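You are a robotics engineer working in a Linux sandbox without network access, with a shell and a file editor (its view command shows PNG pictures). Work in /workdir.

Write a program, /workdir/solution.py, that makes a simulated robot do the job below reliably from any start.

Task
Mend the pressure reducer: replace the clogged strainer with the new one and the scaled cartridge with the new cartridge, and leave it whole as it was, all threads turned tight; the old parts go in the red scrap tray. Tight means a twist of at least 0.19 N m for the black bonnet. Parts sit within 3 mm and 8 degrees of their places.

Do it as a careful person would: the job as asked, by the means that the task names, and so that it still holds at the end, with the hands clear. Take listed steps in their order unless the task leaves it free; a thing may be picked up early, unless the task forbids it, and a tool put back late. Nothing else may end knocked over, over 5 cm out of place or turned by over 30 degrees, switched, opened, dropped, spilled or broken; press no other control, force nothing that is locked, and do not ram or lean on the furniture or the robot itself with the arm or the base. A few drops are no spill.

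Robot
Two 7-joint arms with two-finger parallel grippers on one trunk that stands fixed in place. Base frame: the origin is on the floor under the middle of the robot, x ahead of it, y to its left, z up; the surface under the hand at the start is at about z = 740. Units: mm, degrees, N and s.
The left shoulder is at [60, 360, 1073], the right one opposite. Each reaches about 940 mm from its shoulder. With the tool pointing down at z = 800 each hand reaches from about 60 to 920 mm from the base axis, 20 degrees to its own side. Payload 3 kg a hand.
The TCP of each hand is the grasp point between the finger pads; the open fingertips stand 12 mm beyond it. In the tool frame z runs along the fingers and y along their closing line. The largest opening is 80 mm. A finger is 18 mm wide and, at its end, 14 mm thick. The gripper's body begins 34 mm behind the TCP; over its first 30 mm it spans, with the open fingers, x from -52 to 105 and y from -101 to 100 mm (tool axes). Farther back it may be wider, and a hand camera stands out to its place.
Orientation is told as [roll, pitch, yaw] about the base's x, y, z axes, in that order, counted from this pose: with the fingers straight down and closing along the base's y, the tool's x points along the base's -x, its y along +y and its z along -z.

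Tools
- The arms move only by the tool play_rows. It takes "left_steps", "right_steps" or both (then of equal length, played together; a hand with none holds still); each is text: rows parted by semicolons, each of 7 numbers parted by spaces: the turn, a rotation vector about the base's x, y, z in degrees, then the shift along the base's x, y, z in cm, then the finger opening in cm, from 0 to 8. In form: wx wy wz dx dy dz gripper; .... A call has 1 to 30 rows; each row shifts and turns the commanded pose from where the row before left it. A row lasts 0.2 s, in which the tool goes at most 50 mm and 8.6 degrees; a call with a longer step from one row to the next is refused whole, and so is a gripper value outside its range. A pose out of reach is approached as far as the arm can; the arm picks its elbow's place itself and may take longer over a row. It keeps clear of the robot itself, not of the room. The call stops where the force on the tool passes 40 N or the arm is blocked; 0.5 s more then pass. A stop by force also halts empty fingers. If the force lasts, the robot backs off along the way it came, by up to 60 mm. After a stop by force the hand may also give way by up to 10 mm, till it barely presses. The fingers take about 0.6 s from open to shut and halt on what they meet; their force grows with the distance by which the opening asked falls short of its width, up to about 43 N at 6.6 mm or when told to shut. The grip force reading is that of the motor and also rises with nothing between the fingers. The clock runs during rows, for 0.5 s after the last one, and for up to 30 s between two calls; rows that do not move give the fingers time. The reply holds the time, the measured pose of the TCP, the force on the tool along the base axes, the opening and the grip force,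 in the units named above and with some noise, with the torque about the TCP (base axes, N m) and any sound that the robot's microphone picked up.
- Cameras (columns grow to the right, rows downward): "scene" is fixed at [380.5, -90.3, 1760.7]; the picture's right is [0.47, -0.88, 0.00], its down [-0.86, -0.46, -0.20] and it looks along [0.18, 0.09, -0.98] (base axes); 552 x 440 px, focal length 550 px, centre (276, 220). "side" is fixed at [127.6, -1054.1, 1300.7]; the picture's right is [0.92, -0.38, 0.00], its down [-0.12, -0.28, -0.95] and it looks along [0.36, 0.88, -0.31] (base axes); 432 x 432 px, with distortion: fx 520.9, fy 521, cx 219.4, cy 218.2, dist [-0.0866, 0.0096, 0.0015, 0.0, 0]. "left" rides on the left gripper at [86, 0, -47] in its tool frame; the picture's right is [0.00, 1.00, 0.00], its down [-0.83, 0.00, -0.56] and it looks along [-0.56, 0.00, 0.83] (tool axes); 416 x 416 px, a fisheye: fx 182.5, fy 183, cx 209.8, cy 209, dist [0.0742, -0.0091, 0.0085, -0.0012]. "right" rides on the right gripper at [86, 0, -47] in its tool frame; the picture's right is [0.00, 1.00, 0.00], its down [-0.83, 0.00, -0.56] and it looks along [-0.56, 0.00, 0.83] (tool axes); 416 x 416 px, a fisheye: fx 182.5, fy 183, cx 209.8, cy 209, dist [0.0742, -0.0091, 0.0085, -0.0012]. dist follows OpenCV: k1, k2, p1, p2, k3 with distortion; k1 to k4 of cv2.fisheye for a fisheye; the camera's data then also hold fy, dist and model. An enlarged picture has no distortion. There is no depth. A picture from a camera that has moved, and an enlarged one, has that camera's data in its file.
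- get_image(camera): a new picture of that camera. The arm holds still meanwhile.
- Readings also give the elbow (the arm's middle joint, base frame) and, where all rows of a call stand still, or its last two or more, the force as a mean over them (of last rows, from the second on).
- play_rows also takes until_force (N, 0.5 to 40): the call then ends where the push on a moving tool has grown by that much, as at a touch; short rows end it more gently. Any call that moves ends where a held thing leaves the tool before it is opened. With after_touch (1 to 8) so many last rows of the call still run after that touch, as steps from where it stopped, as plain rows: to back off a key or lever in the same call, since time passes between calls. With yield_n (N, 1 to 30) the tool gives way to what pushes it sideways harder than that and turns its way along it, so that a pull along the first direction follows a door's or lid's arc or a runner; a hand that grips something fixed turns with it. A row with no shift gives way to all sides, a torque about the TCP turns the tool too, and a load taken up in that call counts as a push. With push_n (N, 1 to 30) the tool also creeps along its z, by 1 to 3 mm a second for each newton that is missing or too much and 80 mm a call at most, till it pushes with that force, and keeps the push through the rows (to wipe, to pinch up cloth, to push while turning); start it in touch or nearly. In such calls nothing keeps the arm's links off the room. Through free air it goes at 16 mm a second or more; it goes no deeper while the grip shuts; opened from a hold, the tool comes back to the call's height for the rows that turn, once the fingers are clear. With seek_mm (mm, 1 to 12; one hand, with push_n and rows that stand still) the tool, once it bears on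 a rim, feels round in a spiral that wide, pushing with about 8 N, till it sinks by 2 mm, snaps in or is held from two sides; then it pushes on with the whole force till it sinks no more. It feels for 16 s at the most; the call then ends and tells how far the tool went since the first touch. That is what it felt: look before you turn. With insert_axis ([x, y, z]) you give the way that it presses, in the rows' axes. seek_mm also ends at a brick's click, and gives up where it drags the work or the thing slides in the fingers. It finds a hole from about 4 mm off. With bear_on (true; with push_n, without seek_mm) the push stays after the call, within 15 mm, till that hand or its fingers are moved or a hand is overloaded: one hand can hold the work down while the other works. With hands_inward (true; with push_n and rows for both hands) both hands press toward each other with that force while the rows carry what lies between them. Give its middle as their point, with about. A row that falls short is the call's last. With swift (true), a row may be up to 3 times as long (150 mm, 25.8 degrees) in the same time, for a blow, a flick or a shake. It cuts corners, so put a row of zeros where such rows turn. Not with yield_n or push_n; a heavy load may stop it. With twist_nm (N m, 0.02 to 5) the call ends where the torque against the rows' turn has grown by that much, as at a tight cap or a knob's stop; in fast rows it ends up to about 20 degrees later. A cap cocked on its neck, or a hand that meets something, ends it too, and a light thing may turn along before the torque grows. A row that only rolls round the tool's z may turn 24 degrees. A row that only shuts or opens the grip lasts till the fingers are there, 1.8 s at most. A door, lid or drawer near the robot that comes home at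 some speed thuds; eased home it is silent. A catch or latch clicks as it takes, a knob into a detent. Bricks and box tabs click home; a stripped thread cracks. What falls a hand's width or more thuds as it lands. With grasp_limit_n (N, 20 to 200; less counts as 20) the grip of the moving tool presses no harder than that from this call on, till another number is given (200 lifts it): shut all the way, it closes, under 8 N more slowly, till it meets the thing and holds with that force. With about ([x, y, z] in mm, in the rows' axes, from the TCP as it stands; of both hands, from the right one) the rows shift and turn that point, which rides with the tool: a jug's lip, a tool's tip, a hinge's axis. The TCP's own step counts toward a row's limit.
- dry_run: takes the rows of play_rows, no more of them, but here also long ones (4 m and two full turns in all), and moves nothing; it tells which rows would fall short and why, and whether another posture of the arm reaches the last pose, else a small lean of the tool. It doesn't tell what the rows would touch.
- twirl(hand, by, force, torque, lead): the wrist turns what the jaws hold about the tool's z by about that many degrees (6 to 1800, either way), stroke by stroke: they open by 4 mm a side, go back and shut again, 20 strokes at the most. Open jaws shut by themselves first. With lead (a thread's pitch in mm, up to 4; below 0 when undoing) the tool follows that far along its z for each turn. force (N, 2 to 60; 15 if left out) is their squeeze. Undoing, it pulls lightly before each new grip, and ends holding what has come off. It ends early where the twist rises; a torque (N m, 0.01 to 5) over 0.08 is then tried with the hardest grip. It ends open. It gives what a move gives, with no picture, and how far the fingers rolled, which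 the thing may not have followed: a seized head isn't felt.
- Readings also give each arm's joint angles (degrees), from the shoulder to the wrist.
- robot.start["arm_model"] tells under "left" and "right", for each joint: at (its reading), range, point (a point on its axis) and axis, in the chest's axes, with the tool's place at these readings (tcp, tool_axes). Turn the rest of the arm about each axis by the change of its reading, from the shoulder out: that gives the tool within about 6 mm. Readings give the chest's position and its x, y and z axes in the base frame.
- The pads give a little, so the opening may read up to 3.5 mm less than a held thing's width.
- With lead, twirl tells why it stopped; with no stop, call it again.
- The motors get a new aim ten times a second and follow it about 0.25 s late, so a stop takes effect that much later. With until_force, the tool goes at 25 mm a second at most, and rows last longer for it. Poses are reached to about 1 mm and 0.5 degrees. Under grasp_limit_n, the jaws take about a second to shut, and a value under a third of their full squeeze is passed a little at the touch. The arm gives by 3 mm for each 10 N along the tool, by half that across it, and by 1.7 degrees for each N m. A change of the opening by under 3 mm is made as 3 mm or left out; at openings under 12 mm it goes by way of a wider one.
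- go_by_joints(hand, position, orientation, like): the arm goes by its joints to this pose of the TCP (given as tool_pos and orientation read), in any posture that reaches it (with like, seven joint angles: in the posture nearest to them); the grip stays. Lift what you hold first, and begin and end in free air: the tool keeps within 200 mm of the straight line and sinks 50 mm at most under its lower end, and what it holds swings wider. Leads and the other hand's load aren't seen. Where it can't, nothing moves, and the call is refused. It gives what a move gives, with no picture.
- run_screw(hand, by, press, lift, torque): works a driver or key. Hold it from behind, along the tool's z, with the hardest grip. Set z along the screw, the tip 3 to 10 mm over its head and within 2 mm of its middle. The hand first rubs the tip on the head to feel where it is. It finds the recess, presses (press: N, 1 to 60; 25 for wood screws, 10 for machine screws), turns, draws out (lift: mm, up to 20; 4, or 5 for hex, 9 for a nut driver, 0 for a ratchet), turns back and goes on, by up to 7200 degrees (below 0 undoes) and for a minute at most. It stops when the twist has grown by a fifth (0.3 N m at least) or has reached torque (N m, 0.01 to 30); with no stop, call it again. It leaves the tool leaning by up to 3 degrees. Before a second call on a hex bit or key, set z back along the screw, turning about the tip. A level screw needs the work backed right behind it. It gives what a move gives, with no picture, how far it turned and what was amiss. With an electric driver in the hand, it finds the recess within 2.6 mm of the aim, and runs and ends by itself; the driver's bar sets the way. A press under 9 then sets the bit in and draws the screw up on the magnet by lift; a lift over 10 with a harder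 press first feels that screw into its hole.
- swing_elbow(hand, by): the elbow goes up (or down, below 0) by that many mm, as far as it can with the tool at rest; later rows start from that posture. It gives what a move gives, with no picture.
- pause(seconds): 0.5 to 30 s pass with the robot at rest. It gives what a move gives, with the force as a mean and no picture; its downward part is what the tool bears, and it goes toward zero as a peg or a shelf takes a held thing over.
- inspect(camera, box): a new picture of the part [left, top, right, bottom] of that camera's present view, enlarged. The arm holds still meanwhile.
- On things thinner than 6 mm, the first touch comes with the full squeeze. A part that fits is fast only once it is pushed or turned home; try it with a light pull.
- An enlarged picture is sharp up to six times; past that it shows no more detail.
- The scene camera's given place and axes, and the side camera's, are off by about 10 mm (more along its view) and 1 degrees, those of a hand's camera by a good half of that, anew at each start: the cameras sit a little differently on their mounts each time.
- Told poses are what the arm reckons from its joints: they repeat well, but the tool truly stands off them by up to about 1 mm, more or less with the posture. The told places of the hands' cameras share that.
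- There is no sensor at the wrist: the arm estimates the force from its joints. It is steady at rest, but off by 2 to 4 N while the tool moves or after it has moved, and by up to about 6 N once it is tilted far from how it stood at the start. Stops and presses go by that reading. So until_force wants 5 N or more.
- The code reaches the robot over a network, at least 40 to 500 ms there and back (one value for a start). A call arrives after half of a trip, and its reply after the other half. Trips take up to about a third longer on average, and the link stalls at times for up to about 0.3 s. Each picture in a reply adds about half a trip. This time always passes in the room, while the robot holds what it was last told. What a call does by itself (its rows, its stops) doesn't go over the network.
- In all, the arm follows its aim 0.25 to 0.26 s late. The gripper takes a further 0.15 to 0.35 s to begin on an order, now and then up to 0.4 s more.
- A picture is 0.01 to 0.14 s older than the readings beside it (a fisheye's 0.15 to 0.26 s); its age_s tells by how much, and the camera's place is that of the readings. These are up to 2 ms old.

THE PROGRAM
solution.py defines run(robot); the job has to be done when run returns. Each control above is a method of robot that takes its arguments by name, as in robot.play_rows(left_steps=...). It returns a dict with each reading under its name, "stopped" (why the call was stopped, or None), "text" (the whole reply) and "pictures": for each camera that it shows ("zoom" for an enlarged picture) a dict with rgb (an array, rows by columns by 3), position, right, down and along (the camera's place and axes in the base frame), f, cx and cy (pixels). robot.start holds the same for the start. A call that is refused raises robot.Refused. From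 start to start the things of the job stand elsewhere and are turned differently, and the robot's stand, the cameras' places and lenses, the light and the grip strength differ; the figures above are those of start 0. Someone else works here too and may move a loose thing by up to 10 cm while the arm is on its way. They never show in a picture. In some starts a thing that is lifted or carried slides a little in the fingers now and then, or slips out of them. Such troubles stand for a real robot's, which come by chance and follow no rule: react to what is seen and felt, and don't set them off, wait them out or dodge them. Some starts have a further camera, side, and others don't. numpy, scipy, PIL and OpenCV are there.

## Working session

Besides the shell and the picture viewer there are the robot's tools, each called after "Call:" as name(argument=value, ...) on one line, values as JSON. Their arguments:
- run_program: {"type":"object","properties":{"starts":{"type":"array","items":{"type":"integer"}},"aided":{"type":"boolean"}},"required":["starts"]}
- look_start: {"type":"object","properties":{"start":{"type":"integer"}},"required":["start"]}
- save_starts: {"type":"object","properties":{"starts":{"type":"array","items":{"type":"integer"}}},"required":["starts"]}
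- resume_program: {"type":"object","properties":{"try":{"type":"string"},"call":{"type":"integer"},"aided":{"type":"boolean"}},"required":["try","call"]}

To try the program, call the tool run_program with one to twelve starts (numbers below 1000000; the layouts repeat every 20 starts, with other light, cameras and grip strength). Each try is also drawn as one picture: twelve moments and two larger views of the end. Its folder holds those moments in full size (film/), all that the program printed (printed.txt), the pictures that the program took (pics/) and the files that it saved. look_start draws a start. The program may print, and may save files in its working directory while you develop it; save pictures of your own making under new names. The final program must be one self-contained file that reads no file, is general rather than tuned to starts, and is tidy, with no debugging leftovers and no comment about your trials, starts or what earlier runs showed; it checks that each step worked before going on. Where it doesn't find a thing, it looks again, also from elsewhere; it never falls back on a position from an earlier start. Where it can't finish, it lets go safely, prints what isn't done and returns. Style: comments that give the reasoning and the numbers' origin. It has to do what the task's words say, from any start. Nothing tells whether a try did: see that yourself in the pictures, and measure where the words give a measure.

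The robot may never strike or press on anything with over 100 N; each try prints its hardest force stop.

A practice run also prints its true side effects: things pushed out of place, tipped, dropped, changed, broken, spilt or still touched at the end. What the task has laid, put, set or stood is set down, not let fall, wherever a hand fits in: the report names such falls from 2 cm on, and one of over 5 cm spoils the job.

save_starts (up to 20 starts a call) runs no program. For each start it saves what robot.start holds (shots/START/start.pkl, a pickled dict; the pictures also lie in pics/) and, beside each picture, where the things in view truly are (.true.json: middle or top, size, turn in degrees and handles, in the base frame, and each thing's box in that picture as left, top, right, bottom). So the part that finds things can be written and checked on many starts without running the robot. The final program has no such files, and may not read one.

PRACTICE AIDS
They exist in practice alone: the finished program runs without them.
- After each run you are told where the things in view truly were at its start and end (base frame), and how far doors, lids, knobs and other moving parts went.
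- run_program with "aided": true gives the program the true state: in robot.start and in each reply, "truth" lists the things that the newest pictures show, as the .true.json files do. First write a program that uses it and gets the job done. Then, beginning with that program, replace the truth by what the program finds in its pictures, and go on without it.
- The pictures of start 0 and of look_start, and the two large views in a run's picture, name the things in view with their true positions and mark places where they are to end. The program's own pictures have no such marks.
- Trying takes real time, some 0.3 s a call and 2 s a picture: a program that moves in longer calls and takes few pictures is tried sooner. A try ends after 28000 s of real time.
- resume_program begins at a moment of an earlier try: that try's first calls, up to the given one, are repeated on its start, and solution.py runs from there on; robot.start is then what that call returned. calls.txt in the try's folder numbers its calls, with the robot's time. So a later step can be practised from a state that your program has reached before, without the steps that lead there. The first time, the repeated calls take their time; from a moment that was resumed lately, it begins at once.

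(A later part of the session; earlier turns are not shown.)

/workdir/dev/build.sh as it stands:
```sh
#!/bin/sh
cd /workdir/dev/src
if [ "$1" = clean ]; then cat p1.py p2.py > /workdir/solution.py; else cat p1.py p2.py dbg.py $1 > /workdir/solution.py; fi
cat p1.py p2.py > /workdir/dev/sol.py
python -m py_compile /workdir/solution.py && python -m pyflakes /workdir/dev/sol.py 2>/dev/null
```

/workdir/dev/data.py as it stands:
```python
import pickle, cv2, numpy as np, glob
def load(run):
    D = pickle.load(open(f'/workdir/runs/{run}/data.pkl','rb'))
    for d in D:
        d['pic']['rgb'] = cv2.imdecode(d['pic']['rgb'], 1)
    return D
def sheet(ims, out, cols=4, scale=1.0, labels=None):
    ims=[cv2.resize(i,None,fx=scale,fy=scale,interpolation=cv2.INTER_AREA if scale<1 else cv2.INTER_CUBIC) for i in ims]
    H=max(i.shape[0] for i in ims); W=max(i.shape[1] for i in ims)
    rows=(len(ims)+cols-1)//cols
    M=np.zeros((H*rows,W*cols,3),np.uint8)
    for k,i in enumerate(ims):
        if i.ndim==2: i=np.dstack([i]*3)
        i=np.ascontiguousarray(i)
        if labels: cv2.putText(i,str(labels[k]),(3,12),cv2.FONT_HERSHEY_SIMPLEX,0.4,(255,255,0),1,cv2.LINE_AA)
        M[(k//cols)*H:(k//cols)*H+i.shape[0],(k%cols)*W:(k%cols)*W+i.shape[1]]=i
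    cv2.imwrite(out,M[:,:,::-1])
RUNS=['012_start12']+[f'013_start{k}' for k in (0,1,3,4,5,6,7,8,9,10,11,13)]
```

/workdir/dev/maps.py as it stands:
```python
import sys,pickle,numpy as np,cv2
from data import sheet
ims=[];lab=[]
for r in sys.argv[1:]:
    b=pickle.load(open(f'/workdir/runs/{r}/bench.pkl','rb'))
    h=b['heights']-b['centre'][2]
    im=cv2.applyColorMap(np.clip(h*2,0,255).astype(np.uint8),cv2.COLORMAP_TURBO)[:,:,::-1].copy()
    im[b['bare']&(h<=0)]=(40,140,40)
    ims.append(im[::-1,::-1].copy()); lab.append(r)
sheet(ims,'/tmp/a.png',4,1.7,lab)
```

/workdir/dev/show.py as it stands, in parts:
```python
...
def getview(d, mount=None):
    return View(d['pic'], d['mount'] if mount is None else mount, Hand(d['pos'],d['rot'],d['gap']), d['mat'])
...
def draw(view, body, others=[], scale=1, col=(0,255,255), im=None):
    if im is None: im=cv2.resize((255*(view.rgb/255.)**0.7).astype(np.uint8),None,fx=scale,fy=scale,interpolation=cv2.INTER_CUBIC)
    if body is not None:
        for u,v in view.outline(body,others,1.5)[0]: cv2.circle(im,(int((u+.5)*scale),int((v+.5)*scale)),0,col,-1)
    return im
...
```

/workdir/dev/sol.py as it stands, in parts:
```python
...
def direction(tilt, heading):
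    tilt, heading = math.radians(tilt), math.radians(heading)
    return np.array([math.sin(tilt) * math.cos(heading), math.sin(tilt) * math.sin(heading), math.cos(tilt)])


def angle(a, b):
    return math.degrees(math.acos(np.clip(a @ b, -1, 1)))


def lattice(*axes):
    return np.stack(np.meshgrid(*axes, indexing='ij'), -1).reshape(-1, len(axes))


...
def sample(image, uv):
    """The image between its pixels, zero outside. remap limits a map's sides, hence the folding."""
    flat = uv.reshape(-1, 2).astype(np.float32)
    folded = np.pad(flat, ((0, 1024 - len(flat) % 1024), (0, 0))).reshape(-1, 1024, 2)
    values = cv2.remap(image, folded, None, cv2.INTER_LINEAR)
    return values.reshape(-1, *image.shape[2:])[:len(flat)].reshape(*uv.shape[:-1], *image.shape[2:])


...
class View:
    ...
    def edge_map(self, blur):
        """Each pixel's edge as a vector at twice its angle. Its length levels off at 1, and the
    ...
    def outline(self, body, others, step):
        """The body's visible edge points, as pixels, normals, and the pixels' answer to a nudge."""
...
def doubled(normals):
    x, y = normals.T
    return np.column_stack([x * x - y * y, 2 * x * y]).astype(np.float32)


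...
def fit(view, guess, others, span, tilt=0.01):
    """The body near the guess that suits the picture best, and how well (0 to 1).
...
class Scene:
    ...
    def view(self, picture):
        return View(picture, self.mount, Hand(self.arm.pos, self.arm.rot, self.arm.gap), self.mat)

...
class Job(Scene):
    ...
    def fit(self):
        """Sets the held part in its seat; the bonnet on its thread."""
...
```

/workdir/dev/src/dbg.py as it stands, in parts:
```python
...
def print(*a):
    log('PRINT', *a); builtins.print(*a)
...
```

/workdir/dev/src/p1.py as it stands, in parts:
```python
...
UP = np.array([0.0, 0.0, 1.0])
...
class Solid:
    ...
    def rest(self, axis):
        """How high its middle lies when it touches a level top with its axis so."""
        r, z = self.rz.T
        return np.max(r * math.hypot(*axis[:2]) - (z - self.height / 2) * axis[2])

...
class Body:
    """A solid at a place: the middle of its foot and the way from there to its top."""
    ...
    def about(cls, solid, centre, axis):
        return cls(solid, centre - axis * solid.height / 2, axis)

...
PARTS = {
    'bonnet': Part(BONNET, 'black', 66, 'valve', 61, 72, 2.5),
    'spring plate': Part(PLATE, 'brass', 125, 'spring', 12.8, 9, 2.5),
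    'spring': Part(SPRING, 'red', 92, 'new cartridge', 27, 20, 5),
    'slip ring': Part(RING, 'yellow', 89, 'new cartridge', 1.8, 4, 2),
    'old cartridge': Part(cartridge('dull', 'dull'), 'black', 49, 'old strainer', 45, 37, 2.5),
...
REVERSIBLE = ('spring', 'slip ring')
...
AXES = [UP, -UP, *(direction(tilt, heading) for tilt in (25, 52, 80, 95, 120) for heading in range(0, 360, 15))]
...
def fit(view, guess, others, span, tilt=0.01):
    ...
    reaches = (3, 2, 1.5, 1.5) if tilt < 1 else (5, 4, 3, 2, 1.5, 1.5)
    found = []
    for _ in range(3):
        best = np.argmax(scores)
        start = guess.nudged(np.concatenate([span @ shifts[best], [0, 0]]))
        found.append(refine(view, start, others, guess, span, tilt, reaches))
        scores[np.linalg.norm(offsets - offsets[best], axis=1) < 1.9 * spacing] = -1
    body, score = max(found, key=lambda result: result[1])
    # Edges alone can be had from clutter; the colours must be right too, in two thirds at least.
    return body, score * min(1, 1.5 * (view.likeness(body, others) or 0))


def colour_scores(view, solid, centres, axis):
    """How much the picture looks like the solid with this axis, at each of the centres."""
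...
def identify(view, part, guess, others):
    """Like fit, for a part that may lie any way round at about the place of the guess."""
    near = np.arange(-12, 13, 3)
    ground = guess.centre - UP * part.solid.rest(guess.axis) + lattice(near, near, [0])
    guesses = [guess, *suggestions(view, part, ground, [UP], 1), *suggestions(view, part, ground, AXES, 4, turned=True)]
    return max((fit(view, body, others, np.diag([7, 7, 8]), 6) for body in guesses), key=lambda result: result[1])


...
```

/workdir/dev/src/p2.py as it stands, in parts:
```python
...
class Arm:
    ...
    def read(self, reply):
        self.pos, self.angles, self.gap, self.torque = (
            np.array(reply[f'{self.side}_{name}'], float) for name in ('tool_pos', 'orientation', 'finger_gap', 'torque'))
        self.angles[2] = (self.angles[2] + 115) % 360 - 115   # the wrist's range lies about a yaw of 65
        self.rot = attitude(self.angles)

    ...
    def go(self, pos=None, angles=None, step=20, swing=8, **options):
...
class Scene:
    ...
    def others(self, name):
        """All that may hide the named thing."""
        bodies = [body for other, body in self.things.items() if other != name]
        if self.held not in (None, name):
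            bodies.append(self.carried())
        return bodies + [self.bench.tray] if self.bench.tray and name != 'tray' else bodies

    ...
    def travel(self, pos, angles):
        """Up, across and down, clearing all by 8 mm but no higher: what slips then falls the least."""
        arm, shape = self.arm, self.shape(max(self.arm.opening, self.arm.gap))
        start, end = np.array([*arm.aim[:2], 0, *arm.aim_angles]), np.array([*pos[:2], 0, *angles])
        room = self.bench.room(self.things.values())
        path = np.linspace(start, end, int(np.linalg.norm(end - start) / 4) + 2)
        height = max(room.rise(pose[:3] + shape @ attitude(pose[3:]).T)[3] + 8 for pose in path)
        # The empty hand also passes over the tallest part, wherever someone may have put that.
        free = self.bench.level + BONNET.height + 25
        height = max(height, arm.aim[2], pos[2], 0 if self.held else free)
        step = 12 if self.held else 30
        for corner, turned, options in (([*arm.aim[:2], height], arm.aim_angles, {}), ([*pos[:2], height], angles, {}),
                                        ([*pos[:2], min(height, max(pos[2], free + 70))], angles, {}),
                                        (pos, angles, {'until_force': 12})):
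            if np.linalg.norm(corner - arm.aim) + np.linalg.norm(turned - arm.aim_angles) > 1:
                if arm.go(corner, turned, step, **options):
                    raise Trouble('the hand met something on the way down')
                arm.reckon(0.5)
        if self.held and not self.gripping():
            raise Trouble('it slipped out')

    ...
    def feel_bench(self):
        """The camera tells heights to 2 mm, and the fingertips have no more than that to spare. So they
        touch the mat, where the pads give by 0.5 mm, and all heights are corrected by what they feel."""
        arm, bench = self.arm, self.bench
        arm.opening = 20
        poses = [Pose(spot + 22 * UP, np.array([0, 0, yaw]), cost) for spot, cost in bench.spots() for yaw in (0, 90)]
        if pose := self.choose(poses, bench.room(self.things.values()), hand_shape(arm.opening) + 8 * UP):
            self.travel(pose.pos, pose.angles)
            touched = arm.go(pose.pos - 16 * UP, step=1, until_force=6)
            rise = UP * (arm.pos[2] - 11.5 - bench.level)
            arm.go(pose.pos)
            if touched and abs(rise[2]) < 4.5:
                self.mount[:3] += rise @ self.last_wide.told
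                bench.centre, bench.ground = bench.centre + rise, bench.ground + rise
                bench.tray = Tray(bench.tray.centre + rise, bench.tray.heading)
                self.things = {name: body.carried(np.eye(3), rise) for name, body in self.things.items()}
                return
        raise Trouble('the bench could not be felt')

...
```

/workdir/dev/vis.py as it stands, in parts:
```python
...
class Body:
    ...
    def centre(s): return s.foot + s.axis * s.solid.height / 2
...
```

```bash
cd /workdir/dev; export OMP_NUM_THREADS=1 OPENBLAS_NUM_THREADS=1
python - <<'E'
p=open('src/p2.py').read()
old=p[p.index("        height = max(height, arm.aim[2], pos[2], 0 if self.held else free)"):p.index("            if np.linalg.norm(corner - arm.aim)")]
new='''        height = max(height, 0 if self.held else free)
        step = 12 if self.held else 30
        for corner, turned, options in (([*arm.aim[:2], max(height, arm.aim[2])], arm.aim_angles, {}),
                                        ([*pos[:2], max(height, pos[2])], angles, {}),
                                        (pos, angles, {'until_force': 12})):
'''
p=p.replace(old,new)
p=p.replace('''            touched = arm.go(pose.pos - 16 * UP, step=1, until_force=6)
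''','''            touched = arm.go(pose.pos - 16 * UP, step=1, until_force=6)
            arm.go(arm.pos - 3 * UP, step=1)   # the stop lets the hand ease off; this presses with 9 N at most
''')
open('src/p2.py','w').write(p)
E
./build.sh x2.py; sed -n '/def travel/,/def view/p' src/p2.py
```

```text
    def travel(self, pos, angles):
        """Up, across and down, clearing all by 8 mm but no higher: what slips then falls the least."""
        arm, shape = self.arm, self.shape(max(self.arm.opening, self.arm.gap))
        start, end = np.array([*arm.aim[:2], 0, *arm.aim_angles]), np.array([*pos[:2], 0, *angles])
        room = self.bench.room(self.things.values())
        path = np.linspace(start, end, int(np.linalg.norm(end - start) / 4) + 2)
        height = max(room.rise(pose[:3] + shape @ attitude(pose[3:]).T)[3] + 8 for pose in path)
        # The empty hand also passes over the tallest part, wherever someone may have put that.
        free = self.bench.level + BONNET.height + 25
        height = max(height, 0 if self.held else free)
        step = 12 if self.held else 30
        for corner, turned, options in (([*arm.aim[:2], max(height, arm.aim[2])], arm.aim_angles, {}),
                                        ([*pos[:2], max(height, pos[2])], angles, {}),
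                                        (pos, angles, {'until_force': 12})):
            if np.linalg.norm(corner - arm.aim) + np.linalg.norm(turned - arm.aim_angles) > 1:
                if arm.go(corner, turned, step, **options):
                    raise Trouble('the hand met something on the way down')
                arm.reckon(0.5)
        if self.held and not self.gripping():
            raise Trouble('it slipped out')

    def view(self, picture):
```

Call:
run_program(starts=[4,6,8,11,15,17], aided=true)

```text
start 4: the program ran to its end; ended at 154 s after 99 calls; force stops 0; side effects: none; picture: runs/020_start4/film.png
truly, at the start (base frame, mm): new strainer middle [457.0, -12.0, 759.0], turned -73.0 degrees; new cartridge middle [439.0, -93.0, 769.0], turned 178.0 degrees; black bonnet middle [535.0, 15.0, 857.0], turned -90.0 degrees; scrap top [667.0, 31.0, 744.0], turned 124.0 degrees; long cut tube middle [592.0, 310.0, 754.0], turned 0.0 degrees; long cut tube middle [640.0, 310.0, 754.0], turned 0.0 degrees; blue soldering case middle [745.0, -470.0, 759.0], turned -90.0 degrees; long cut tube middle [688.0, 310.0, 754.0], turned 0.0 degrees; bright copper tee middle [447.0, 336.0, 749.0], turned 175.0 degrees; red-handled ball valve middle [504.0, 399.0, 765.0], turned -84.0 degrees; red scrap tray middle [667.0, 31.0, 754.0], turned 124.0 degrees
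truly, at the end (base frame, mm): new strainer middle [679.0, 237.0, 757.0], turned 108.0 degrees; new cartridge middle [625.0, -63.0, 757.0], turned 154.0 degrees; black bonnet middle [535.0, 15.0, 857.0], turned -90.0 degrees; scrap top [668.0, 30.0, 744.0], turned 123.0 degrees; red scrap tray middle [668.0, 30.0, 754.0], turned 123.0 degrees; pressure reducer leaflet middle [866.0, 19.0, 873.0], turned -90.0 degrees; long cut tube middle [688.0, 310.0, 754.0], turned -180.0 degrees; long cut tube middle [640.0, 311.0, 754.0], turned 180.0 degrees; long cut tube middle [592.0, 310.0, 754.0], turned 0.0 degrees; red-handled ball valve middle [504.0, 399.0, 765.0], turned -84.0 degrees; bright copper tee middle [447.0, 336.0, 749.0], turned 175.0 degrees; bright end cap middle [444.0, 500.0, 747.0], turned 90.0 degrees; bright end cap middle [452.0, 445.0, 747.0], turned 90.0 degrees; bright end cap middle [450.0, 555.0, 747.0], turned 90.0 degrees; blue-handled ball valve middle [484.0, 612.0, 765.0], turned -98.0 degrees; bright copper elbow middle [517.0, 506.0, 749.0], turned 155.0 degrees
    raise Trouble('the arm fell short')
<run_path>.Trouble: the arm fell short

During handling of the above exception, another exception occurred:

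Traceback (most recent call last):
  File "solution.py", line 1474, in run
    log('TROUBLE', t); job.held = None; job.arm.grip(70); job.arm.go(job.arm.aim + 50 * UP); job.wide()
                                                          ~~~~~~~~~~^^^^^^^^^^^^^^^^^^^^^^^
  File "solution.py", line 1392, in g
    r = f(self, *a, **k)
  File "solution.py", line 757, in go
    raise Trouble('the arm fell short')
<run_path>.Trouble: the arm fell short

start 6: the program ran to its end; ended at 93 s after 63 calls; force stops 0; side effects: none; picture: runs/020_start6/film.png
truly, at the start (base frame, mm): new strainer middle [457.0, -44.0, 759.0], turned 60.0 degrees; new cartridge middle [646.0, -158.0, 769.0], turned -4.0 degrees; black bonnet middle [585.0, 15.0, 857.0], turned -90.0 degrees; scrap top [534.0, 195.0, 744.0], turned -101.0 degrees; long cut tube middle [642.0, 310.0, 754.0], turned 0.0 degrees; long cut tube middle [690.0, 310.0, 754.0], turned 0.0 degrees; red scrap tray middle [534.0, 195.0, 754.0], turned -101.0 degrees; long cut tube middle [738.0, 310.0, 754.0], turned 0.0 degrees; red-handled ball valve middle [554.0, 399.0, 765.0], turned -84.0 degrees; bright copper tee middle [497.0, 336.0, 749.0], turned 175.0 degrees; bright end cap middle [502.0, 445.0, 747.0], turned 90.0 degrees; bright copper elbow middle [568.0, 506.0, 749.0], turned 155.0 degrees; pressure reducer leaflet middle [863.0, -13.0, 873.0], turned -89.0 degrees
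truly, at the end (base frame, mm): new strainer middle [457.0, -44.0, 759.0], turned 60.0 degrees; new cartridge middle [669.0, -49.0, 757.0], turned -30.0 degrees; black bonnet middle [585.0, 15.0, 857.0], turned -90.0 degrees; scrap top [534.0, 195.0, 744.0], turned -101.0 degrees; pressure reducer leaflet middle [863.0, -13.0, 873.0], turned -89.0 degrees; red scrap tray middle [534.0, 195.0, 754.0], turned -101.0 degrees; long cut tube middle [642.0, 310.0, 754.0], turned 0.0 degrees; long cut tube middle [690.0, 310.0, 754.0], turned 0.0 degrees; bright end cap middle [494.0, 500.0, 747.0], turned 90.0 degrees; long cut tube middle [738.0, 310.0, 754.0], turned 0.0 degrees; bright end cap middle [502.0, 445.0, 747.0], turned 90.0 degrees; bright end cap middle [500.0, 555.0, 747.0], turned 90.0 degrees; red-handled ball valve middle [554.0, 399.0, 765.0], turned -84.0 degrees; blue-handled ball valve middle [534.0, 612.0, 765.0], turned -98.0 degrees; bright copper elbow middle [568.0, 506.0, 749.0], turned 155.0 degrees; bright copper tee middle [497.0, 336.0, 749.0], turned 175.0 degrees
    raise Trouble('the arm fell short')
<run_path>.Trouble: the arm fell short

During handling of the above exception, another exception occurred:

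Traceback (most recent call last):
  File "solution.py", line 1474, in run
    log('TROUBLE', t); job.held = None; job.arm.grip(70); job.arm.go(job.arm.aim + 50 * UP); job.wide()
                                                          ~~~~~~~~~~^^^^^^^^^^^^^^^^^^^^^^^
  File "solution.py", line 1392, in g
    r = f(self, *a, **k)
  File "solution.py", line 757, in go
    raise Trouble('the arm fell short')
<run_path>.Trouble: the arm fell short

start 8: the program ran to its end; ended at 476 s after 291 calls; force stops 0; side effects: pv cartridge old was dropped, not set down; picture: runs/020_start8/film.png
truly, at the start (base frame, mm): new strainer middle [425.0, -87.0, 759.0], turned -178.0 degrees; new cartridge middle [549.0, -234.0, 769.0], turned 153.0 degrees; black bonnet middle [535.0, -85.0, 857.0], turned -90.0 degrees; scrap top [491.0, 93.0, 744.0], turned -86.0 degrees; long cut tube middle [640.0, 210.0, 754.0], turned 0.0 degrees; long cut tube middle [592.0, 210.0, 754.0], turned 0.0 degrees; long cut tube middle [688.0, 210.0, 754.0], turned 0.0 degrees; red-handled ball valve middle [504.0, 299.0, 765.0], turned -84.0 degrees; red scrap tray middle [491.0, 93.0, 754.0], turned -86.0 degrees
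truly, at the end (base frame, mm): new strainer middle [578.0, 104.0, 757.0], turned -82.0 degrees; new cartridge middle [604.0, 43.0, 757.0], turned -32.0 degrees; yellow slip ring middle [440.0, -117.0, 744.0], turned -74.0 degrees; red valve spring middle [463.0, -19.0, 760.0], turned -91.0 degrees; brass spring plate middle [475.0, -192.0, 751.0], turned -88.0 degrees; black bonnet middle [639.0, 95.0, 791.0], turned -88.0 degrees; clogged strainer middle [535.0, -85.0, 803.0], turned -90.0 degrees; scaled cartridge middle [587.0, -40.0, 757.0], turned -21.0 degrees; scrap top [491.0, 94.0, 744.0], turned -86.0 degrees; red scrap tray middle [491.0, 94.0, 754.0], turned -86.0 degrees; pressure reducer leaflet middle [809.0, -82.0, 873.0], turned -107.0 degrees; long cut tube middle [592.0, 210.0, 754.0], turned 0.0 degrees; long cut tube middle [640.0, 210.0, 754.0], turned 0.0 degrees; long cut tube middle [688.0, 210.0, 754.0], turned 0.0 degrees; bright copper tee middle [447.0, 236.0, 749.0], turned 175.0 degrees; blue-handled ball valve middle [484.0, 512.0, 765.0], turned -98.0 degrees

start 11: the program ran to its end; ended at 342 s after 235 calls; force stops 0; side effects: none; picture: runs/020_start11/film.png
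truly, at the start (base frame, mm): new strainer middle [693.0, 26.0, 759.0], turned -14.0 degrees; new cartridge middle [679.0, -174.0, 769.0], turned 154.0 degrees; black bonnet middle [535.0, -85.0, 857.0], turned -90.0 degrees; scrap top [481.0, 118.0, 744.0], turned -98.0 degrees; red-handled ball valve middle [504.0, 299.0, 765.0], turned -84.0 degrees; long cut tube middle [592.0, 210.0, 754.0], turned 0.0 degrees; bright copper tee middle [447.0, 236.0, 749.0], turned 175.0 degrees; long cut tube middle [640.0, 210.0, 754.0], turned 0.0 degrees; red scrap tray middle [481.0, 118.0, 754.0], turned -98.0 degrees; bright end cap middle [452.0, 345.0, 747.0], turned 90.0 degrees; long cut tube middle [688.0, 210.0, 754.0], turned 0.0 degrees; bright copper elbow middle [518.0, 406.0, 749.0], turned 155.0 degrees; bright end cap middle [444.0, 400.0, 747.0], turned 90.0 degrees
truly, at the end (base frame, mm): new strainer middle [741.0, -30.0, 757.0], turned -26.0 degrees; new cartridge middle [625.0, -162.0, 757.0], turned -161.0 degrees; yellow slip ring middle [623.0, -130.0, 756.0], turned 21.0 degrees; red valve spring middle [535.0, -84.0, 852.0], turned -89.0 degrees; brass spring plate middle [591.0, -57.0, 751.0], turned 74.0 degrees; black bonnet middle [762.0, -76.0, 762.0], turned -82.0 degrees; clogged strainer middle [535.0, -85.0, 803.0], turned -90.0 degrees; scaled cartridge middle [535.0, -85.0, 818.0], turned -90.0 degrees; scrap top [481.0, 118.0, 744.0], turned -98.0 degrees; red scrap tray middle [481.0, 118.0, 754.0], turned -98.0 degrees; long cut tube middle [592.0, 210.0, 754.0], turned 0.0 degrees; long cut tube middle [640.0, 210.0, 754.0], turned 0.0 degrees; long cut tube middle [688.0, 210.0, 754.0], turned 0.0 degrees; bright copper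 tee middle [447.0, 236.0, 749.0], turned 175.0 degrees; pressure reducer leaflet middle [904.0, -68.0, 873.0], turned -88.0 degrees; blue-handled ball valve middle [484.0, 512.0, 765.0], turned -98.0 degrees

start 15: the program ran to its end; ended at 125 s after 77 calls; force stops 0; side effects: none; picture: runs/020_start15/film.png
truly, at the start (base frame, mm): new strainer middle [602.0, -153.0, 759.0], turned 46.0 degrees; new cartridge middle [686.0, 37.0, 769.0], turned -31.0 degrees; black bonnet middle [535.0, 15.0, 857.0], turned -90.0 degrees; scrap top [479.0, 192.0, 744.0], turned -57.0 degrees; long cut tube middle [592.0, 310.0, 754.0], turned 0.0 degrees; long cut tube middle [640.0, 310.0, 754.0], turned 0.0 degrees; long cut tube middle [688.0, 310.0, 754.0], turned 0.0 degrees; red scrap tray middle [479.0, 192.0, 754.0], turned -57.0 degrees; red-handled ball valve middle [504.0, 399.0, 765.0], turned -84.0 degrees; bright copper tee middle [447.0, 336.0, 749.0], turned 175.0 degrees; bright end cap middle [452.0, 445.0, 747.0], turned 90.0 degrees; bright copper elbow middle [518.0, 506.0, 749.0], turned 155.0 degrees; blue soldering case middle [745.0, -470.0, 759.0], turned -90.0 degrees; bright end cap middle [444.0, 500.0, 747.0], turned 90.0 degrees
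truly, at the end (base frame, mm): new strainer middle [602.0, -153.0, 759.0], turned 46.0 degrees; new cartridge middle [619.0, -21.0, 769.0], turned 14.0 degrees; black bonnet middle [535.0, 15.0, 857.0], turned -90.0 degrees; scrap top [479.0, 192.0, 744.0], turned -57.0 degrees; pressure reducer leaflet middle [895.0, 15.0, 873.0], turned -82.0 degrees; red scrap tray middle [479.0, 192.0, 754.0], turned -57.0 degrees; long cut tube middle [640.0, 310.0, 754.0], turned 0.0 degrees; long cut tube middle [592.0, 310.0, 754.0], turned 0.0 degrees; long cut tube middle [688.0, 310.0, 754.0], turned 0.0 degrees; bright end cap middle [444.0, 500.0, 747.0], turned 90.0 degrees; bright end cap middle [452.0, 445.0, 747.0], turned 90.0 degrees; red-handled ball valve middle [504.0, 399.0, 765.0], turned -84.0 degrees; bright end cap middle [450.0, 555.0, 747.0], turned 90.0 degrees; bright copper tee middle [447.0, 336.0, 749.0], turned 175.0 degrees; blue-handled ball valve middle [484.0, 612.0, 765.0], turned -98.0 degrees; bright copper elbow middle [518.0, 506.0, 749.0], turned 155.0 degrees
Traceback (most recent call last):
  File "solution.py", line 1463, in run
    job.pick(name)
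    ~~~~~~~~^^^^^^
  File "solution.py", line 1392, in g
    r = f(self, *a, **k)
  File "solution.py", line 1116, in pick
    raise GiveUp(f'there is no room for the hand at the {name}')
<run_path>.GiveUp: there is no room for the hand at the new strainer

start 17: the program ran to its end; ended at 284 s after 164 calls; force stops 0; side effects: none; picture: runs/020_start17/film.png
truly, at the start (base frame, mm): new strainer middle [472.0, 4.0, 759.0], turned 91.0 degrees; new cartridge middle [718.0, -144.0, 769.0], turned -159.0 degrees; black bonnet middle [535.0, -35.0, 857.0], turned -90.0 degrees; scrap top [475.0, 161.0, 744.0], turned -97.0 degrees; long cut tube middle [592.0, 260.0, 754.0], turned 0.0 degrees; long cut tube middle [640.0, 260.0, 754.0], turned 0.0 degrees; red-handled ball valve middle [504.0, 349.0, 765.0], turned -84.0 degrees; long cut tube middle [688.0, 260.0, 754.0], turned 0.0 degrees; red scrap tray middle [475.0, 161.0, 754.0], turned -97.0 degrees; bright copper tee middle [447.0, 286.0, 749.0], turned 175.0 degrees; bright end cap middle [452.0, 395.0, 747.0], turned 90.0 degrees; bright copper elbow middle [517.0, 456.0, 749.0], turned 155.0 degrees; bright end cap middle [444.0, 450.0, 747.0], turned 90.0 degrees
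truly, at the end (base frame, mm): new strainer middle [632.0, 27.0, 757.0], turned -104.0 degrees; new cartridge middle [633.0, -66.0, 757.0], turned -108.0 degrees; yellow slip ring middle [535.0, -35.0, 833.0], turned -90.0 degrees; red valve spring middle [535.0, -35.0, 852.0], turned -90.0 degrees; black bonnet middle [710.0, 123.0, 762.0], turned -84.0 degrees; clogged strainer middle [535.0, -35.0, 803.0], turned -90.0 degrees; scaled cartridge middle [535.0, -35.0, 818.0], turned -90.0 degrees; scrap top [475.0, 161.0, 744.0], turned -97.0 degrees; pressure reducer leaflet middle [896.0, -2.0, 873.0], turned -80.0 degrees; long cut tube middle [688.0, 260.0, 754.0], turned 0.0 degrees; long cut tube middle [640.0, 260.0, 754.0], turned 0.0 degrees; long cut tube middle [592.0, 260.0, 754.0], turned 0.0 degrees; red scrap tray middle [475.0, 161.0, 754.0], turned -97.0 degrees; red-handled ball valve middle [504.0, 349.0, 765.0], turned -84.0 degrees; bright copper tee middle [447.0, 286.0, 749.0], turned 175.0 degrees; blue-handled ball valve middle [484.0, 562.0, 765.0], turned -98.0 degrees
    raise Trouble('the arm fell short')
<run_path>.Trouble: the arm fell short

During handling of the above exception, another exception occurred:

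Traceback (most recent call last):
  File "solution.py", line 1474, in run
    log('TROUBLE', t); job.held = None; job.arm.grip(70); job.arm.go(job.arm.aim + 50 * UP); job.wide()
                                                          ~~~~~~~~~~^^^^^^^^^^^^^^^^^^^^^^^
  File "solution.py", line 1392, in g
    r = f(self, *a, **k)
  File "solution.py", line 757, in go
    raise Trouble('the arm fell short')
<run_path>.Trouble: the arm fell short
```

```bash
cd /workdir/runs; tail -22 020_start6/log.txt | grep -v "^  File\|^    [a-z~]" | cut -c1-220; tail -7 020_start6/calls.txt;  grep -v "sc 0.[0-2]" 020_start15/log.txt | tail -32 | grep -v "^  File\|^    [a-z~]"| cut -c1-200;  grep -h SURVEY 020_*/log.txt; cd ../dev; python maps.py 020_start15 2>&1 | tail -1
```

```text
       ~~~~~~^^^^^^^^^^^^^^^^^^^^^^^^^^^^^^^^^
<run_path>.Trouble: the arm fell short

During handling of the above exception, another exception occurred:

Traceback (most recent call last):
<run_path>.Trouble: the arm fell short

57 84.4 s play_rows
58 85.6 s play_rows
59 89.1 s pause
60 89.2 s get_image
61 90.4 s play_rows
62 91.6 s play_rows
63 92.5 s play_rows
  50.4   tray [478.9 192.2 739. ] 32.57 [479.0, 192.0, 744.0] 33.0
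  50.4 FIND NEW STRAINER [ 621.2   14.1 1038.7] [-0.1  0.   0.1] 80.1
  50.4     fit #16 new strainer sc 0.47 foot [801.1 178.6 758. ] tilt 79.9 hd 118 shift [2.8 1.6 5.3] err [190.2 348.6   2.4] 0
  50.4   found True cpu 2.87
  50.4 FIND NEW CARTRIDGE [ 621.2   14.1 1038.7] [-0.1  0.   0.1] 80.1
  50.4     fit #18 new cartridge sc 0.35 foot [704.7  42.7 741.6] tilt 25.6 hd -162 shift [ 1.2 -0.3 -1.1] err [ 6.6  1.6 -0.8] 0
  50.4     fit #18 new cartridge sc 0.65 foot [687.1  37.1 737.3] tilt 0.1 shift [ 1.7  1.1 -1.6] err [ 1.1  0.  -2.2] 0
  50.4     fit #18 new cartridge sc 0.35 foot [704.7  42.7 741.6] tilt 25.6 hd -162 shift [ 1.2 -0.3 -1.1] err [ 6.6  1.6 -0.8] 0
  50.4   found True cpu 4.59
  50.4   feel_bench None [ 621.2   14.1 1038.7] [-0.1  0.   0.1] 80.1
  50.4     chose [599.4 159.  761. ] [0 0 0] cost 6.3 clear 20
  73.0      >> [599.7, 159.1, 752.3] [0.0, -0.1, -0.1] 19.8 [-0.5, -0.7, -0.2] ['stopped in row 14 (right hand): the force on the tool changed by as much as was asked; the commanded pose now ']
  75.8 SURVEY [535.4  15.  741. ] mount [1.17, 1.36, -5.26, -0.37, 0.18, 0.25] pipes 91
  75.8 PICK NEW CARTRIDGE [598.7 158.6 760.7] [ 0.  -0.1 -0.1] 19.8
  75.8     chose [687.1  37.  796.4] [  0   0 -25] cost 0.77 clear 20
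  82.2     fit #20 new cartridge sc 0.65 foot [686.7  36.8 740.3] tilt 0.2 shift [-0.3 -0.2  0.9] err [ 0.9 -0.2  0.8] 0
  89.5     chose [631.3 -17.1 797.9] [ 0.  0. 20.] cost 1.1 clear 16
  89.5   spot [ 96. -32.   0.] [ 0.  0. 20.] cpu 0.32
 124.2 LANDED new cartridge {'name': 'new cartridge', 'centre': [619.0, -21.0, 769.0], 'size': [37.0, 37.0, 59.0], 'yaw': 14.0, 'tilt': 0, 'foot_top_z': [740.0, 799.0]}
 124.2 PICK NEW STRAINER [619.1 -21.2 880.1] [  0.1   0.1 103.2] 50.2
 124.2     chose NONE
 124.2     chose NONE
 124.2 Traceback (most recent call last):
<run_path>.GiveUp: there is no room for the hand at the new strainer

  66.1 SURVEY [535.2 -84.8 740.9] mount [-1.15, -1.02, -15.95, 0.22, -0.43, -0.11] pipes 89
  75.8 SURVEY [535.4  15.  741. ] mount [1.17, 1.36, -5.26, -0.37, 0.18, 0.25] pipes 91
  70.4 SURVEY [534.7 -34.5 740.4] mount [-4.39, 5.1, 7.26, -0.17, -0.12, 0.24] pipes 89
  64.2 SURVEY [534.3  15.5 740.5] mount [-0.15, -2.84, 4.47, 0.07, -0.1, -0.01] pipes 91
  64.0 SURVEY [585.8  14.9 741.6] mount [-1.45, 3.33, 1.08, 0.18, -0.37, -0.53] pipes 89
  75.0 SURVEY [534.7 -84.7 740.7] mount [1.5, 1.82, 6.79, 0.07, 0.12, 0.69] pipes 88
FileNotFoundError: [Errno 2] No such file or directory: '/workdir/runs/020_start15/bench.pkl'
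```

```bash
cd /workdir/dev; export OMP_NUM_THREADS=1 OPENBLAS_NUM_THREADS=1
cat > b1.py <<'E'
from show import *
import glob,os
TN = {'bonnet': 'black bonnet', 'spring': 'red valve spring', 'spring plate': 'brass spring plate', 'slip ring': 'yellow slip ring',
      'old cartridge': 'scaled cartridge', 'old strainer': 'clogged strainer', 'new strainer': 'new strainer', 'new cartridge': 'new cartridge'}
def shots(pat=('019_*','020_*','021_*')):
    out=[]
    for p in pat:
      for r in sorted(glob.glob('/workdir/runs/'+p)):
        r=os.path.basename(r); D=load(r)
        for k,d in enumerate(D):
            if d['tag'].startswith('shot') and d['pic'].get('model')!='fisheye' and D[k-1]['tag']==d['tag']:
                n=d['tag'][5:]; d['id']='%s#%d'%(r,k); d['name']=n; d['wide']=D[k-1]; d['run']=r; out.append(d)
    return out
if __name__=='__main__':
    S=shots(); print(len(S))
    import collections
    print(collections.Counter((d['name'],d['truth'][TN[d['name']]]['tilt']) for d in S[::4]))
    ims=[];lab=[]
    for d in S[2::4]:
        t=d['truth'][TN[d['name']]]
        if t['tilt']>5: ims.append(draw(getview(d),None)); lab.append('%s %s %s'%(d['id'][4:],t['tilt'],t['yaw']))
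    d=load('020_start15')[16]; ims.append(draw(getview(d),None)); lab.append('false')
    sheet(ims,'/tmp/a.png',8,0.5,lab)
E
python b1.py
```

```text
125
Counter({('new cartridge', 77): 7, ('new strainer', 80): 6, ('new cartridge', 0): 3, ('bonnet', 97): 2, ('slip ring', 0): 2, ('spring plate', 117): 2, ('new strainer', 0): 1, ('spring plate', 0): 1, ('spring', 90): 1, ('old cartridge', 0): 1, ('old strainer', 82): 1, ('new strainer', 82): 1, ('bonnet', 8): 1, ('bonnet', 0): 1, ('spring', 0): 1, ('old cartridge', 77): 1})
```

View /tmp/a.png

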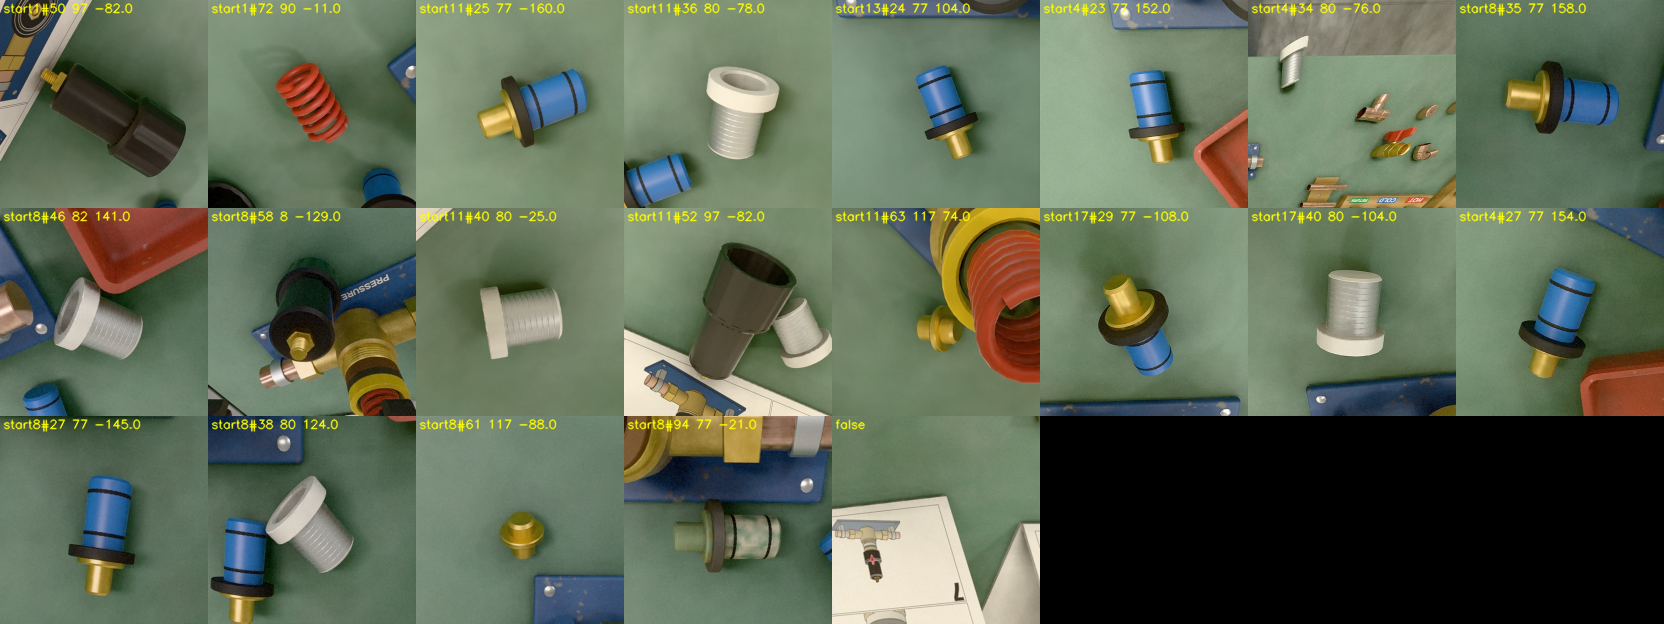

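```bash
cd /workdir/dev; export OMP_NUM_THREADS=1 OPENBLAS_NUM_THREADS=1
cat > b2.py <<'E'
from b1 import *
import time, sol, sys
from multiprocessing import Pool
def oth(d,n):
    o=[b for b in others(d,n) if np.linalg.norm((b.centre-d['things']['valve'][0])[:2])<10]
    return o
def one(k):
    d=S[k]; n=d['name']; t=d['truth'][TN[n]]; part=PARTS[n]; v=getview(d)
    rng=np.random.default_rng(k)
    c=np.array(t['centre'],float)
    if c[2]<700: return None
    ax=AXES[rng.integers(len(AXES))]
    g=Body.about(part.solid,np.array([*(c[:2]+rng.normal(0,4,2)),740.5+part.solid.rest(ax)]),ax)
    t0=time.process_time()
    b,sc=sol.identify(v,part,g,oth(d,n))
    cs=colour_scores(v,part.solid,b.centre[None],b.axis)[0]
    tl=min(abs(b.tilt-t['tilt']),abs(180-b.tilt-t['tilt'])) if n in REVERSIBLE else abs(b.tilt-t['tilt'])
    return d['id'],n,t['tilt'],round(b.tilt),round(float(sc),2),round(float(cs),2),(b.centre-c).round(1),tl,time.process_time()-t0,int(np.linalg.norm(v.eye-c))
if __name__=='__main__':
    S=shots()
    with Pool(2) as p: R=[r for r in p.map(one,range(len(S))) if r]
    bad=[r for r in R if r[7]>8 or np.linalg.norm(r[6][:2])>4.5 or r[4]<0.42]
    for r in bad: print(*r[:7],r[9])
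    print(len(bad),len(R),'cpu',np.mean([r[8] for r in R]))
    for n in PARTS:
        g=[r for r in R if r[1]==n and not any(r is b for b in bad)]
        if g: print(n,len(g),'score',np.percentile([r[4] for r in g],[0,50,100]),'col',np.percentile([r[5] for r in g],[0,50,100]))
E
time python b2.py
```

```text
019_start1#46 bonnet 97 95 0.29 0.66 [ 0.8  2.1 -0.5] 409
019_start1#48 bonnet 97 95 0.23 0.5 [ 1.4  1.8 -2.8] 233
019_start1#50 bonnet 97 120 0.14 0.64 [-2.2  3.7  5. ] 200
019_start1#52 bonnet 97 116 0.21 0.67 [ 1.3 -1.4  4.2] 200
019_start1#68 spring 90 77 0.31 0.91 [-1.2  1.2  1.5] 374
019_start1#70 spring 90 81 0.31 0.8 [0.2 1.4 1.7] 243
019_start1#74 spring 90 95 0.32 0.84 [-1.2  1.7 -2.1] 209
019_start11#25 new cartridge 77 78 0.41 0.84 [0.1 0.2 1.1] 238
019_start11#36 new strainer 80 118 0.31 0.93 [-1.2  0.2 11.9] 237
019_start11#46 bonnet 97 94 0.32 0.6 [-0.9 -0.5  5.1] 408
019_start13#26 new cartridge 77 79 0.4 0.75 [-2.3 -0.4  3.4] 229
019_start4#23 new cartridge 77 96 0.25 0.5 [0.5 1.4 1.8] 346
019_start4#25 new cartridge 77 80 0.18 0.56 [-2.9  6.2  2.1] 218
019_start4#27 new cartridge 77 80 0.26 0.72 [-3.2  1.6  4.4] 185
019_start4#29 new cartridge 77 93 0.23 0.61 [-1.   1.  -0.1] 184
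019_start4#34 new strainer 80 121 0.22 0.69 [2.8 6.5 5.9] 375
019_start4#36 new strainer 80 94 0.27 0.8 [-4.7 -1.2 -1.3] 218
019_start4#38 new strainer 80 0 0.17 0.76 [-6.1 -9.8  9.7] 185
019_start4#40 new strainer 80 52 0.19 0.86 [-6.5 -3.4  5.4] 185
019_start8#29 new cartridge 77 94 0.18 0.61 [-5.2  1.3  0.9] 342
019_start8#31 new cartridge 77 81 0.2 0.66 [-0.9  3.1  0. ] 217
019_start8#35 new cartridge 77 82 0.26 0.82 [-0.4  0.8 -1.5] 183
019_start8#40 new strainer 82 123 0.35 0.95 [-0.3 -3.5 11.9] 350
019_start8#42 new strainer 82 81 0.33 0.94 [ 1.2 -0.3  0.3] 218
019_start8#44 new strainer 82 91 0.3 0.86 [ 2.6  2.1 -0.6] 183
019_start8#46 new strainer 82 81 0.27 0.85 [-0.9  1.7  0.6] 183
019_start8#52 bonnet 8 179 0.28 0.46 [ 5.7  3.6 -4.5] 296
019_start8#54 bonnet 8 1 0.29 0.68 [-4.7  0.  -2.2] 181
019_start8#56 bonnet 8 2 0.31 0.6 [-5.5  2.2 -2.3] 150
019_start8#58 bonnet 8 1 0.21 0.71 [ 2.1 -0.4 -1.8] 151
020_start11#46 bonnet 97 95 0.41 0.74 [ 1.5  3.5 -2.7] 410
020_start11#48 bonnet 97 119 0.18 0.57 [-0.5  3.8 10.7] 233
020_start11#50 bonnet 97 95 0.28 0.48 [-0.3  2.7  0.3] 200
020_start11#52 bonnet 97 95 0.3 0.6 [-0.3  1.9  0.4] 200
020_start11#57 spring plate 117 101 0.29 0.77 [-0.7  1.6  0.9] 355
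020_start11#59 spring plate 117 123 0.29 0.84 [-0.3  3.7  3.5] 243
020_start11#63 spring plate 117 5 0.23 0.53 [-5.8  4.7 -1.8] 210
020_start17#25 new cartridge 77 81 0.36 0.78 [-1.5  0.   3.6] 219
020_start17#36 new strainer 80 79 0.34 0.98 [-1.4 -0.6  0.5] 219
020_start17#46 bonnet 97 95 0.36 0.69 [ 0.8  0.8 -0.4] 397
020_start4#23 new cartridge 77 96 0.26 0.5 [0.8 0.6 1.3] 346
020_start4#27 new cartridge 77 77 0.23 0.64 [-0.8  2.5  0.7] 185
020_start4#29 new cartridge 77 79 0.28 0.8 [-0.8 -0.1  1.6] 184
020_start4#34 new strainer 80 80 0.35 0.92 [-3.6 -0.1  1.5] 419
020_start8#27 new cartridge 77 81 0.17 0.67 [-1.   4.2  0.5] 218
020_start8#29 new cartridge 77 80 0.25 0.69 [-2.1  2.3  4.5] 184
020_start8#31 new cartridge 77 94 0.24 0.64 [ 0.5  0.8 -0.7] 183
020_start8#38 new strainer 80 95 0.23 0.84 [0.4 4.4 6.7] 218
020_start8#59 spring plate 117 92 0.36 0.85 [-2.8  2.8  0.4] 354
020_start8#61 spring plate 117 118 0.22 0.81 [-0.8  2.3 -2.1] 224
020_start8#63 spring plate 117 177 0.36 0.82 [-1.6 -0.2 -2.6] 188
020_start8#65 spring plate 117 3 0.32 0.82 [-1.4 -0.1  2.9] 188
020_start8#81 slip ring 0 1 0.71 0.68 [-1.7  4.3  0.2] 353
020_start8#92 old cartridge 77 54 0.22 0.88 [-1.8 -3.2  8.3] 331
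020_start8#94 old cartridge 77 97 0.28 0.74 [-0.5  1.5  1.4] 217
020_start8#96 old cartridge 77 94 0.21 0.8 [-0.6  5.8  1.4] 183
56 125 cpu 1.0588824951760003
bonnet 5 score [0.57 0.58 0.62] col [0.67 0.78 0.81]
spring plate 5 score [0.45 0.61 0.69] col [0.82 0.92 0.95]
spring 5 score [0.47 0.66 0.73] col [0.62 0.9  1.  ]
slip ring 7 score [0.68 0.8  0.82] col [0.75 0.84 0.94]
old cartridge 5 score [0.57 0.59 0.61] col [0.87 0.91 0.98]
old strainer 1 score [0.51 0.51 0.51] col [0.9 0.9 0.9]
new strainer 17 score [0.46 0.58 0.75] col [0.82 0.95 1.  ]
new cartridge 24 score [0.42 0.66 0.71] col [0.64 0.79 0.97]
real	1m9.625s
user	2m14.616s
sys	0m0.291s
```

```bash
cd /workdir/dev; export OMP_NUM_THREADS=1 OPENBLAS_NUM_THREADS=1
cat > idn.py <<'E'
import sol
from sol import *
import os
BLUR=float(os.environ.get('BLUR',3)); HS=float(os.environ.get('HS',6)); CW=float(os.environ.get('CW',0.3)); TOP=int(os.environ.get('TOP',4))
TILTS=eval(os.environ.get('TILTS','(20,35,50,65,79,93,107,120)'))
DENSE=[UP,-UP,*(direction(t,h) for t in TILTS for h in np.arange(0,360,HS/math.sin(math.radians(t))))]
def identify(view, part, guess, others):
    solid=part.solid
    near=np.arange(-12,13,1.5)
    offsets=lattice(near,near,[0])
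    point=guess.centre-UP*solid.rest(guess.axis)
    coarse=lattice(near[::2],near[::2],[0])
    cols=[colour_scores(view,solid,point+coarse+UP*solid.rest(axis),axis) for axis in DENSE]
    top=max(c.max() for c in cols)
    rows=[]
    for axis,c in zip(DENSE,cols):
        if c.max()<top-0.2 and abs(axis[2])<1: continue
        body=Body.about(solid,point+coarse[np.argmax(c)]+UP*solid.rest(axis),axis)
        uv,normals,answer=view.outline(body,others,3)
        if len(uv)<12: continue
        off=offsets[np.linalg.norm(offsets,axis=1)<6.5]
        places=uv+(off@answer[:,:,:3].reshape(-1,3).T).reshape(len(off),-1,2)
        s=(sample(view.edge_map(BLUR),places)*doubled(normals)).sum(2).mean(1)
        rows.append((s.max()+CW*c.max(),Body.about(solid,body.centre+off[np.argmax(s)],axis)))
    rows.sort(key=lambda r:-r[0])
    pick=[]
    for s,b in rows:
        if all(angle(b.axis,o.axis)>12 for o in pick) and (len(pick)<TOP or b.tilt==0): pick.append(b)
    res=[fit(view,b,others,np.diag([3,3,5]),6) for b in pick]+[fit(view,guess,others,np.diag([7,7,8]),6)]
    b,s=max(res,key=lambda r:r[1])
    return max([(b,s),fit(view,b,others,np.diag([2,2,2]),6)],key=lambda r:r[1])
sol.identify=identify
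E
sed -i 's/^import time, sol, sys/import time, sol, sys, idn/' b2.py; time python b2.py
```

```text
019_start1#68 spring 90 102 0.43 0.74 [-1.8  1.6  6.6] 374
019_start1#70 spring 90 93 0.32 0.85 [ 0.8  0.8 -0.5] 243
019_start1#74 spring 90 81 0.35 0.77 [ 1.3 -1.9  4. ] 209
019_start11#25 new cartridge 77 78 0.41 0.84 [0.1 0.2 1.1] 238
019_start4#34 new strainer 80 120 0.3 0.74 [  6.6 -11.7  10.6] 375
019_start8#52 bonnet 8 21 0.32 0.53 [5.2 2.4 2.5] 296
019_start8#54 bonnet 8 15 0.37 0.68 [2.5 3.9 1.9] 181
019_start8#56 bonnet 8 4 0.32 0.77 [-4.9  1.6 -0.6] 150
019_start8#58 bonnet 8 4 0.3 0.61 [-2.2 -0.9 -1.6] 151
020_start11#57 spring plate 117 23 0.28 0.8 [-0.1  3.1  1.1] 355
020_start11#61 spring plate 117 122 0.25 0.71 [-0.9  0.6  0.5] 210
020_start8#59 spring plate 117 51 0.25 0.6 [-2.2  3.3  1.8] 354
020_start8#81 slip ring 0 179 0.83 0.8 [-1.8  4.3 -0.1] 353
13 125 cpu 1.8764177952239998
bonnet 15 score [0.42 0.57 0.62] col [0.38 0.66 0.79]
spring plate 9 score [0.51 0.58 0.69] col [0.68 0.85 0.95]
spring 5 score [0.43 0.66 0.72] col [0.62 0.87 1.  ]
slip ring 7 score [0.77 0.82 0.82] col [0.74 0.83 0.94]
old cartridge 8 score [0.48 0.58 0.61] col [0.83 0.89 0.98]
old strainer 1 score [0.51 0.51 0.51] col [0.9 0.9 0.9]
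new strainer 28 score [0.47 0.62 0.75] col [0.85 0.95 1.  ]
new cartridge 39 score [0.43 0.6  0.71] col [0.65 0.79 0.97]
real	2m3.132s
user	3m56.792s
sys	0m0.260s
```

```bash
cd /workdir/dev; export OMP_NUM_THREADS=1 OPENBLAS_NUM_THREADS=1
sed -i 's/min(1, 1.5 \* (view.likeness/min(1, 2 * (view.likeness/; s/the colours must be right too, in two thirds at least/the colours must be right too, in half of it at least/' src/p1.py; ./build.sh
cat > b3.py <<'E'
from b1 import *
import time, sol, sys, idn
from multiprocessing import Pool
def one(k):
    d,n,g=N[k]; part=PARTS[n]; v=getview(d)
    b,sc=sol.identify(v,part,g,others(d,n))
    cs=colour_scores(v,part.solid,b.centre[None],b.axis)[0]
    t=d['truth'].get(TN[n]); 
    if t and np.linalg.norm((b.centre-t['centre'])[:2])<12: return None
    return d['id'],n,round(b.tilt),round(float(sc),2),round(float(cs),2),b.centre.round(),k
N=[]
for r in ('018_start0','018_start2','020_start15'):
    for k,d in enumerate(load(r)):
        if d['tag'].startswith('find') and d['fits']:
            n,gf,ga=d['fits'][0][:3]; g=Body(SOL[n],gf,ga); d['id']='%s#%d'%(r,k)
            t=d['truth'].get(TN[n])
            if t and np.linalg.norm((g.centre-t['centre'])[:2])>25: N.append((d,n,g))
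N=N[::2]+N[-1:]
if __name__=='__main__':
    print(len(N))
    with Pool(2) as p: R=[r for r in p.map(one,range(len(N))) if r]
    R.sort(key=lambda r:-r[3])
    for r in R[:14]: print(*r[:6])
    sheet([draw(getview(N[r[-1]][0]),None) for r in R[:8]],'/tmp/a.png',8,0.5,[r[1]+str(r[3]) for r in R[:8]])
E
time python b3.py
```

```text
110
020_start15#16 new strainer 80 0.46 0.88 [793. 197. 756.]
018_start2#220 old cartridge 80 0.42 0.55 [ 540. -144.  757.]
018_start0#301 spring plate 103 0.41 0.33 [587. 237. 754.]
018_start2#291 spring plate 65 0.41 0.47 [579. 259. 754.]
018_start2#281 spring plate 78 0.4 0.43 [581. 257. 754.]
018_start0#171 new strainer 115 0.36 0.81 [798. 249. 766.]
018_start0#273 spring plate 109 0.36 0.43 [580. 238. 755.]
018_start2#115 new strainer 90 0.33 0.85 [372.  20. 757.]
018_start2#132 new strainer 80 0.33 0.39 [538. -35. 803.]
018_start2#247 spring plate 51 0.33 0.23 [674. 259. 755.]
018_start0#291 spring plate 1 0.32 0.44 [ 555. -140.  750.]
018_start2#267 spring plate 35 0.32 0.56 [516. 343. 753.]
018_start2#272 spring plate 1 0.32 0.62 [ 549. -147.  751.]
018_start2#279 spring plate 1 0.32 0.8 [547.  47. 799.]
real	2m35.893s
user	4m58.819s
sys	0m0.343s
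```

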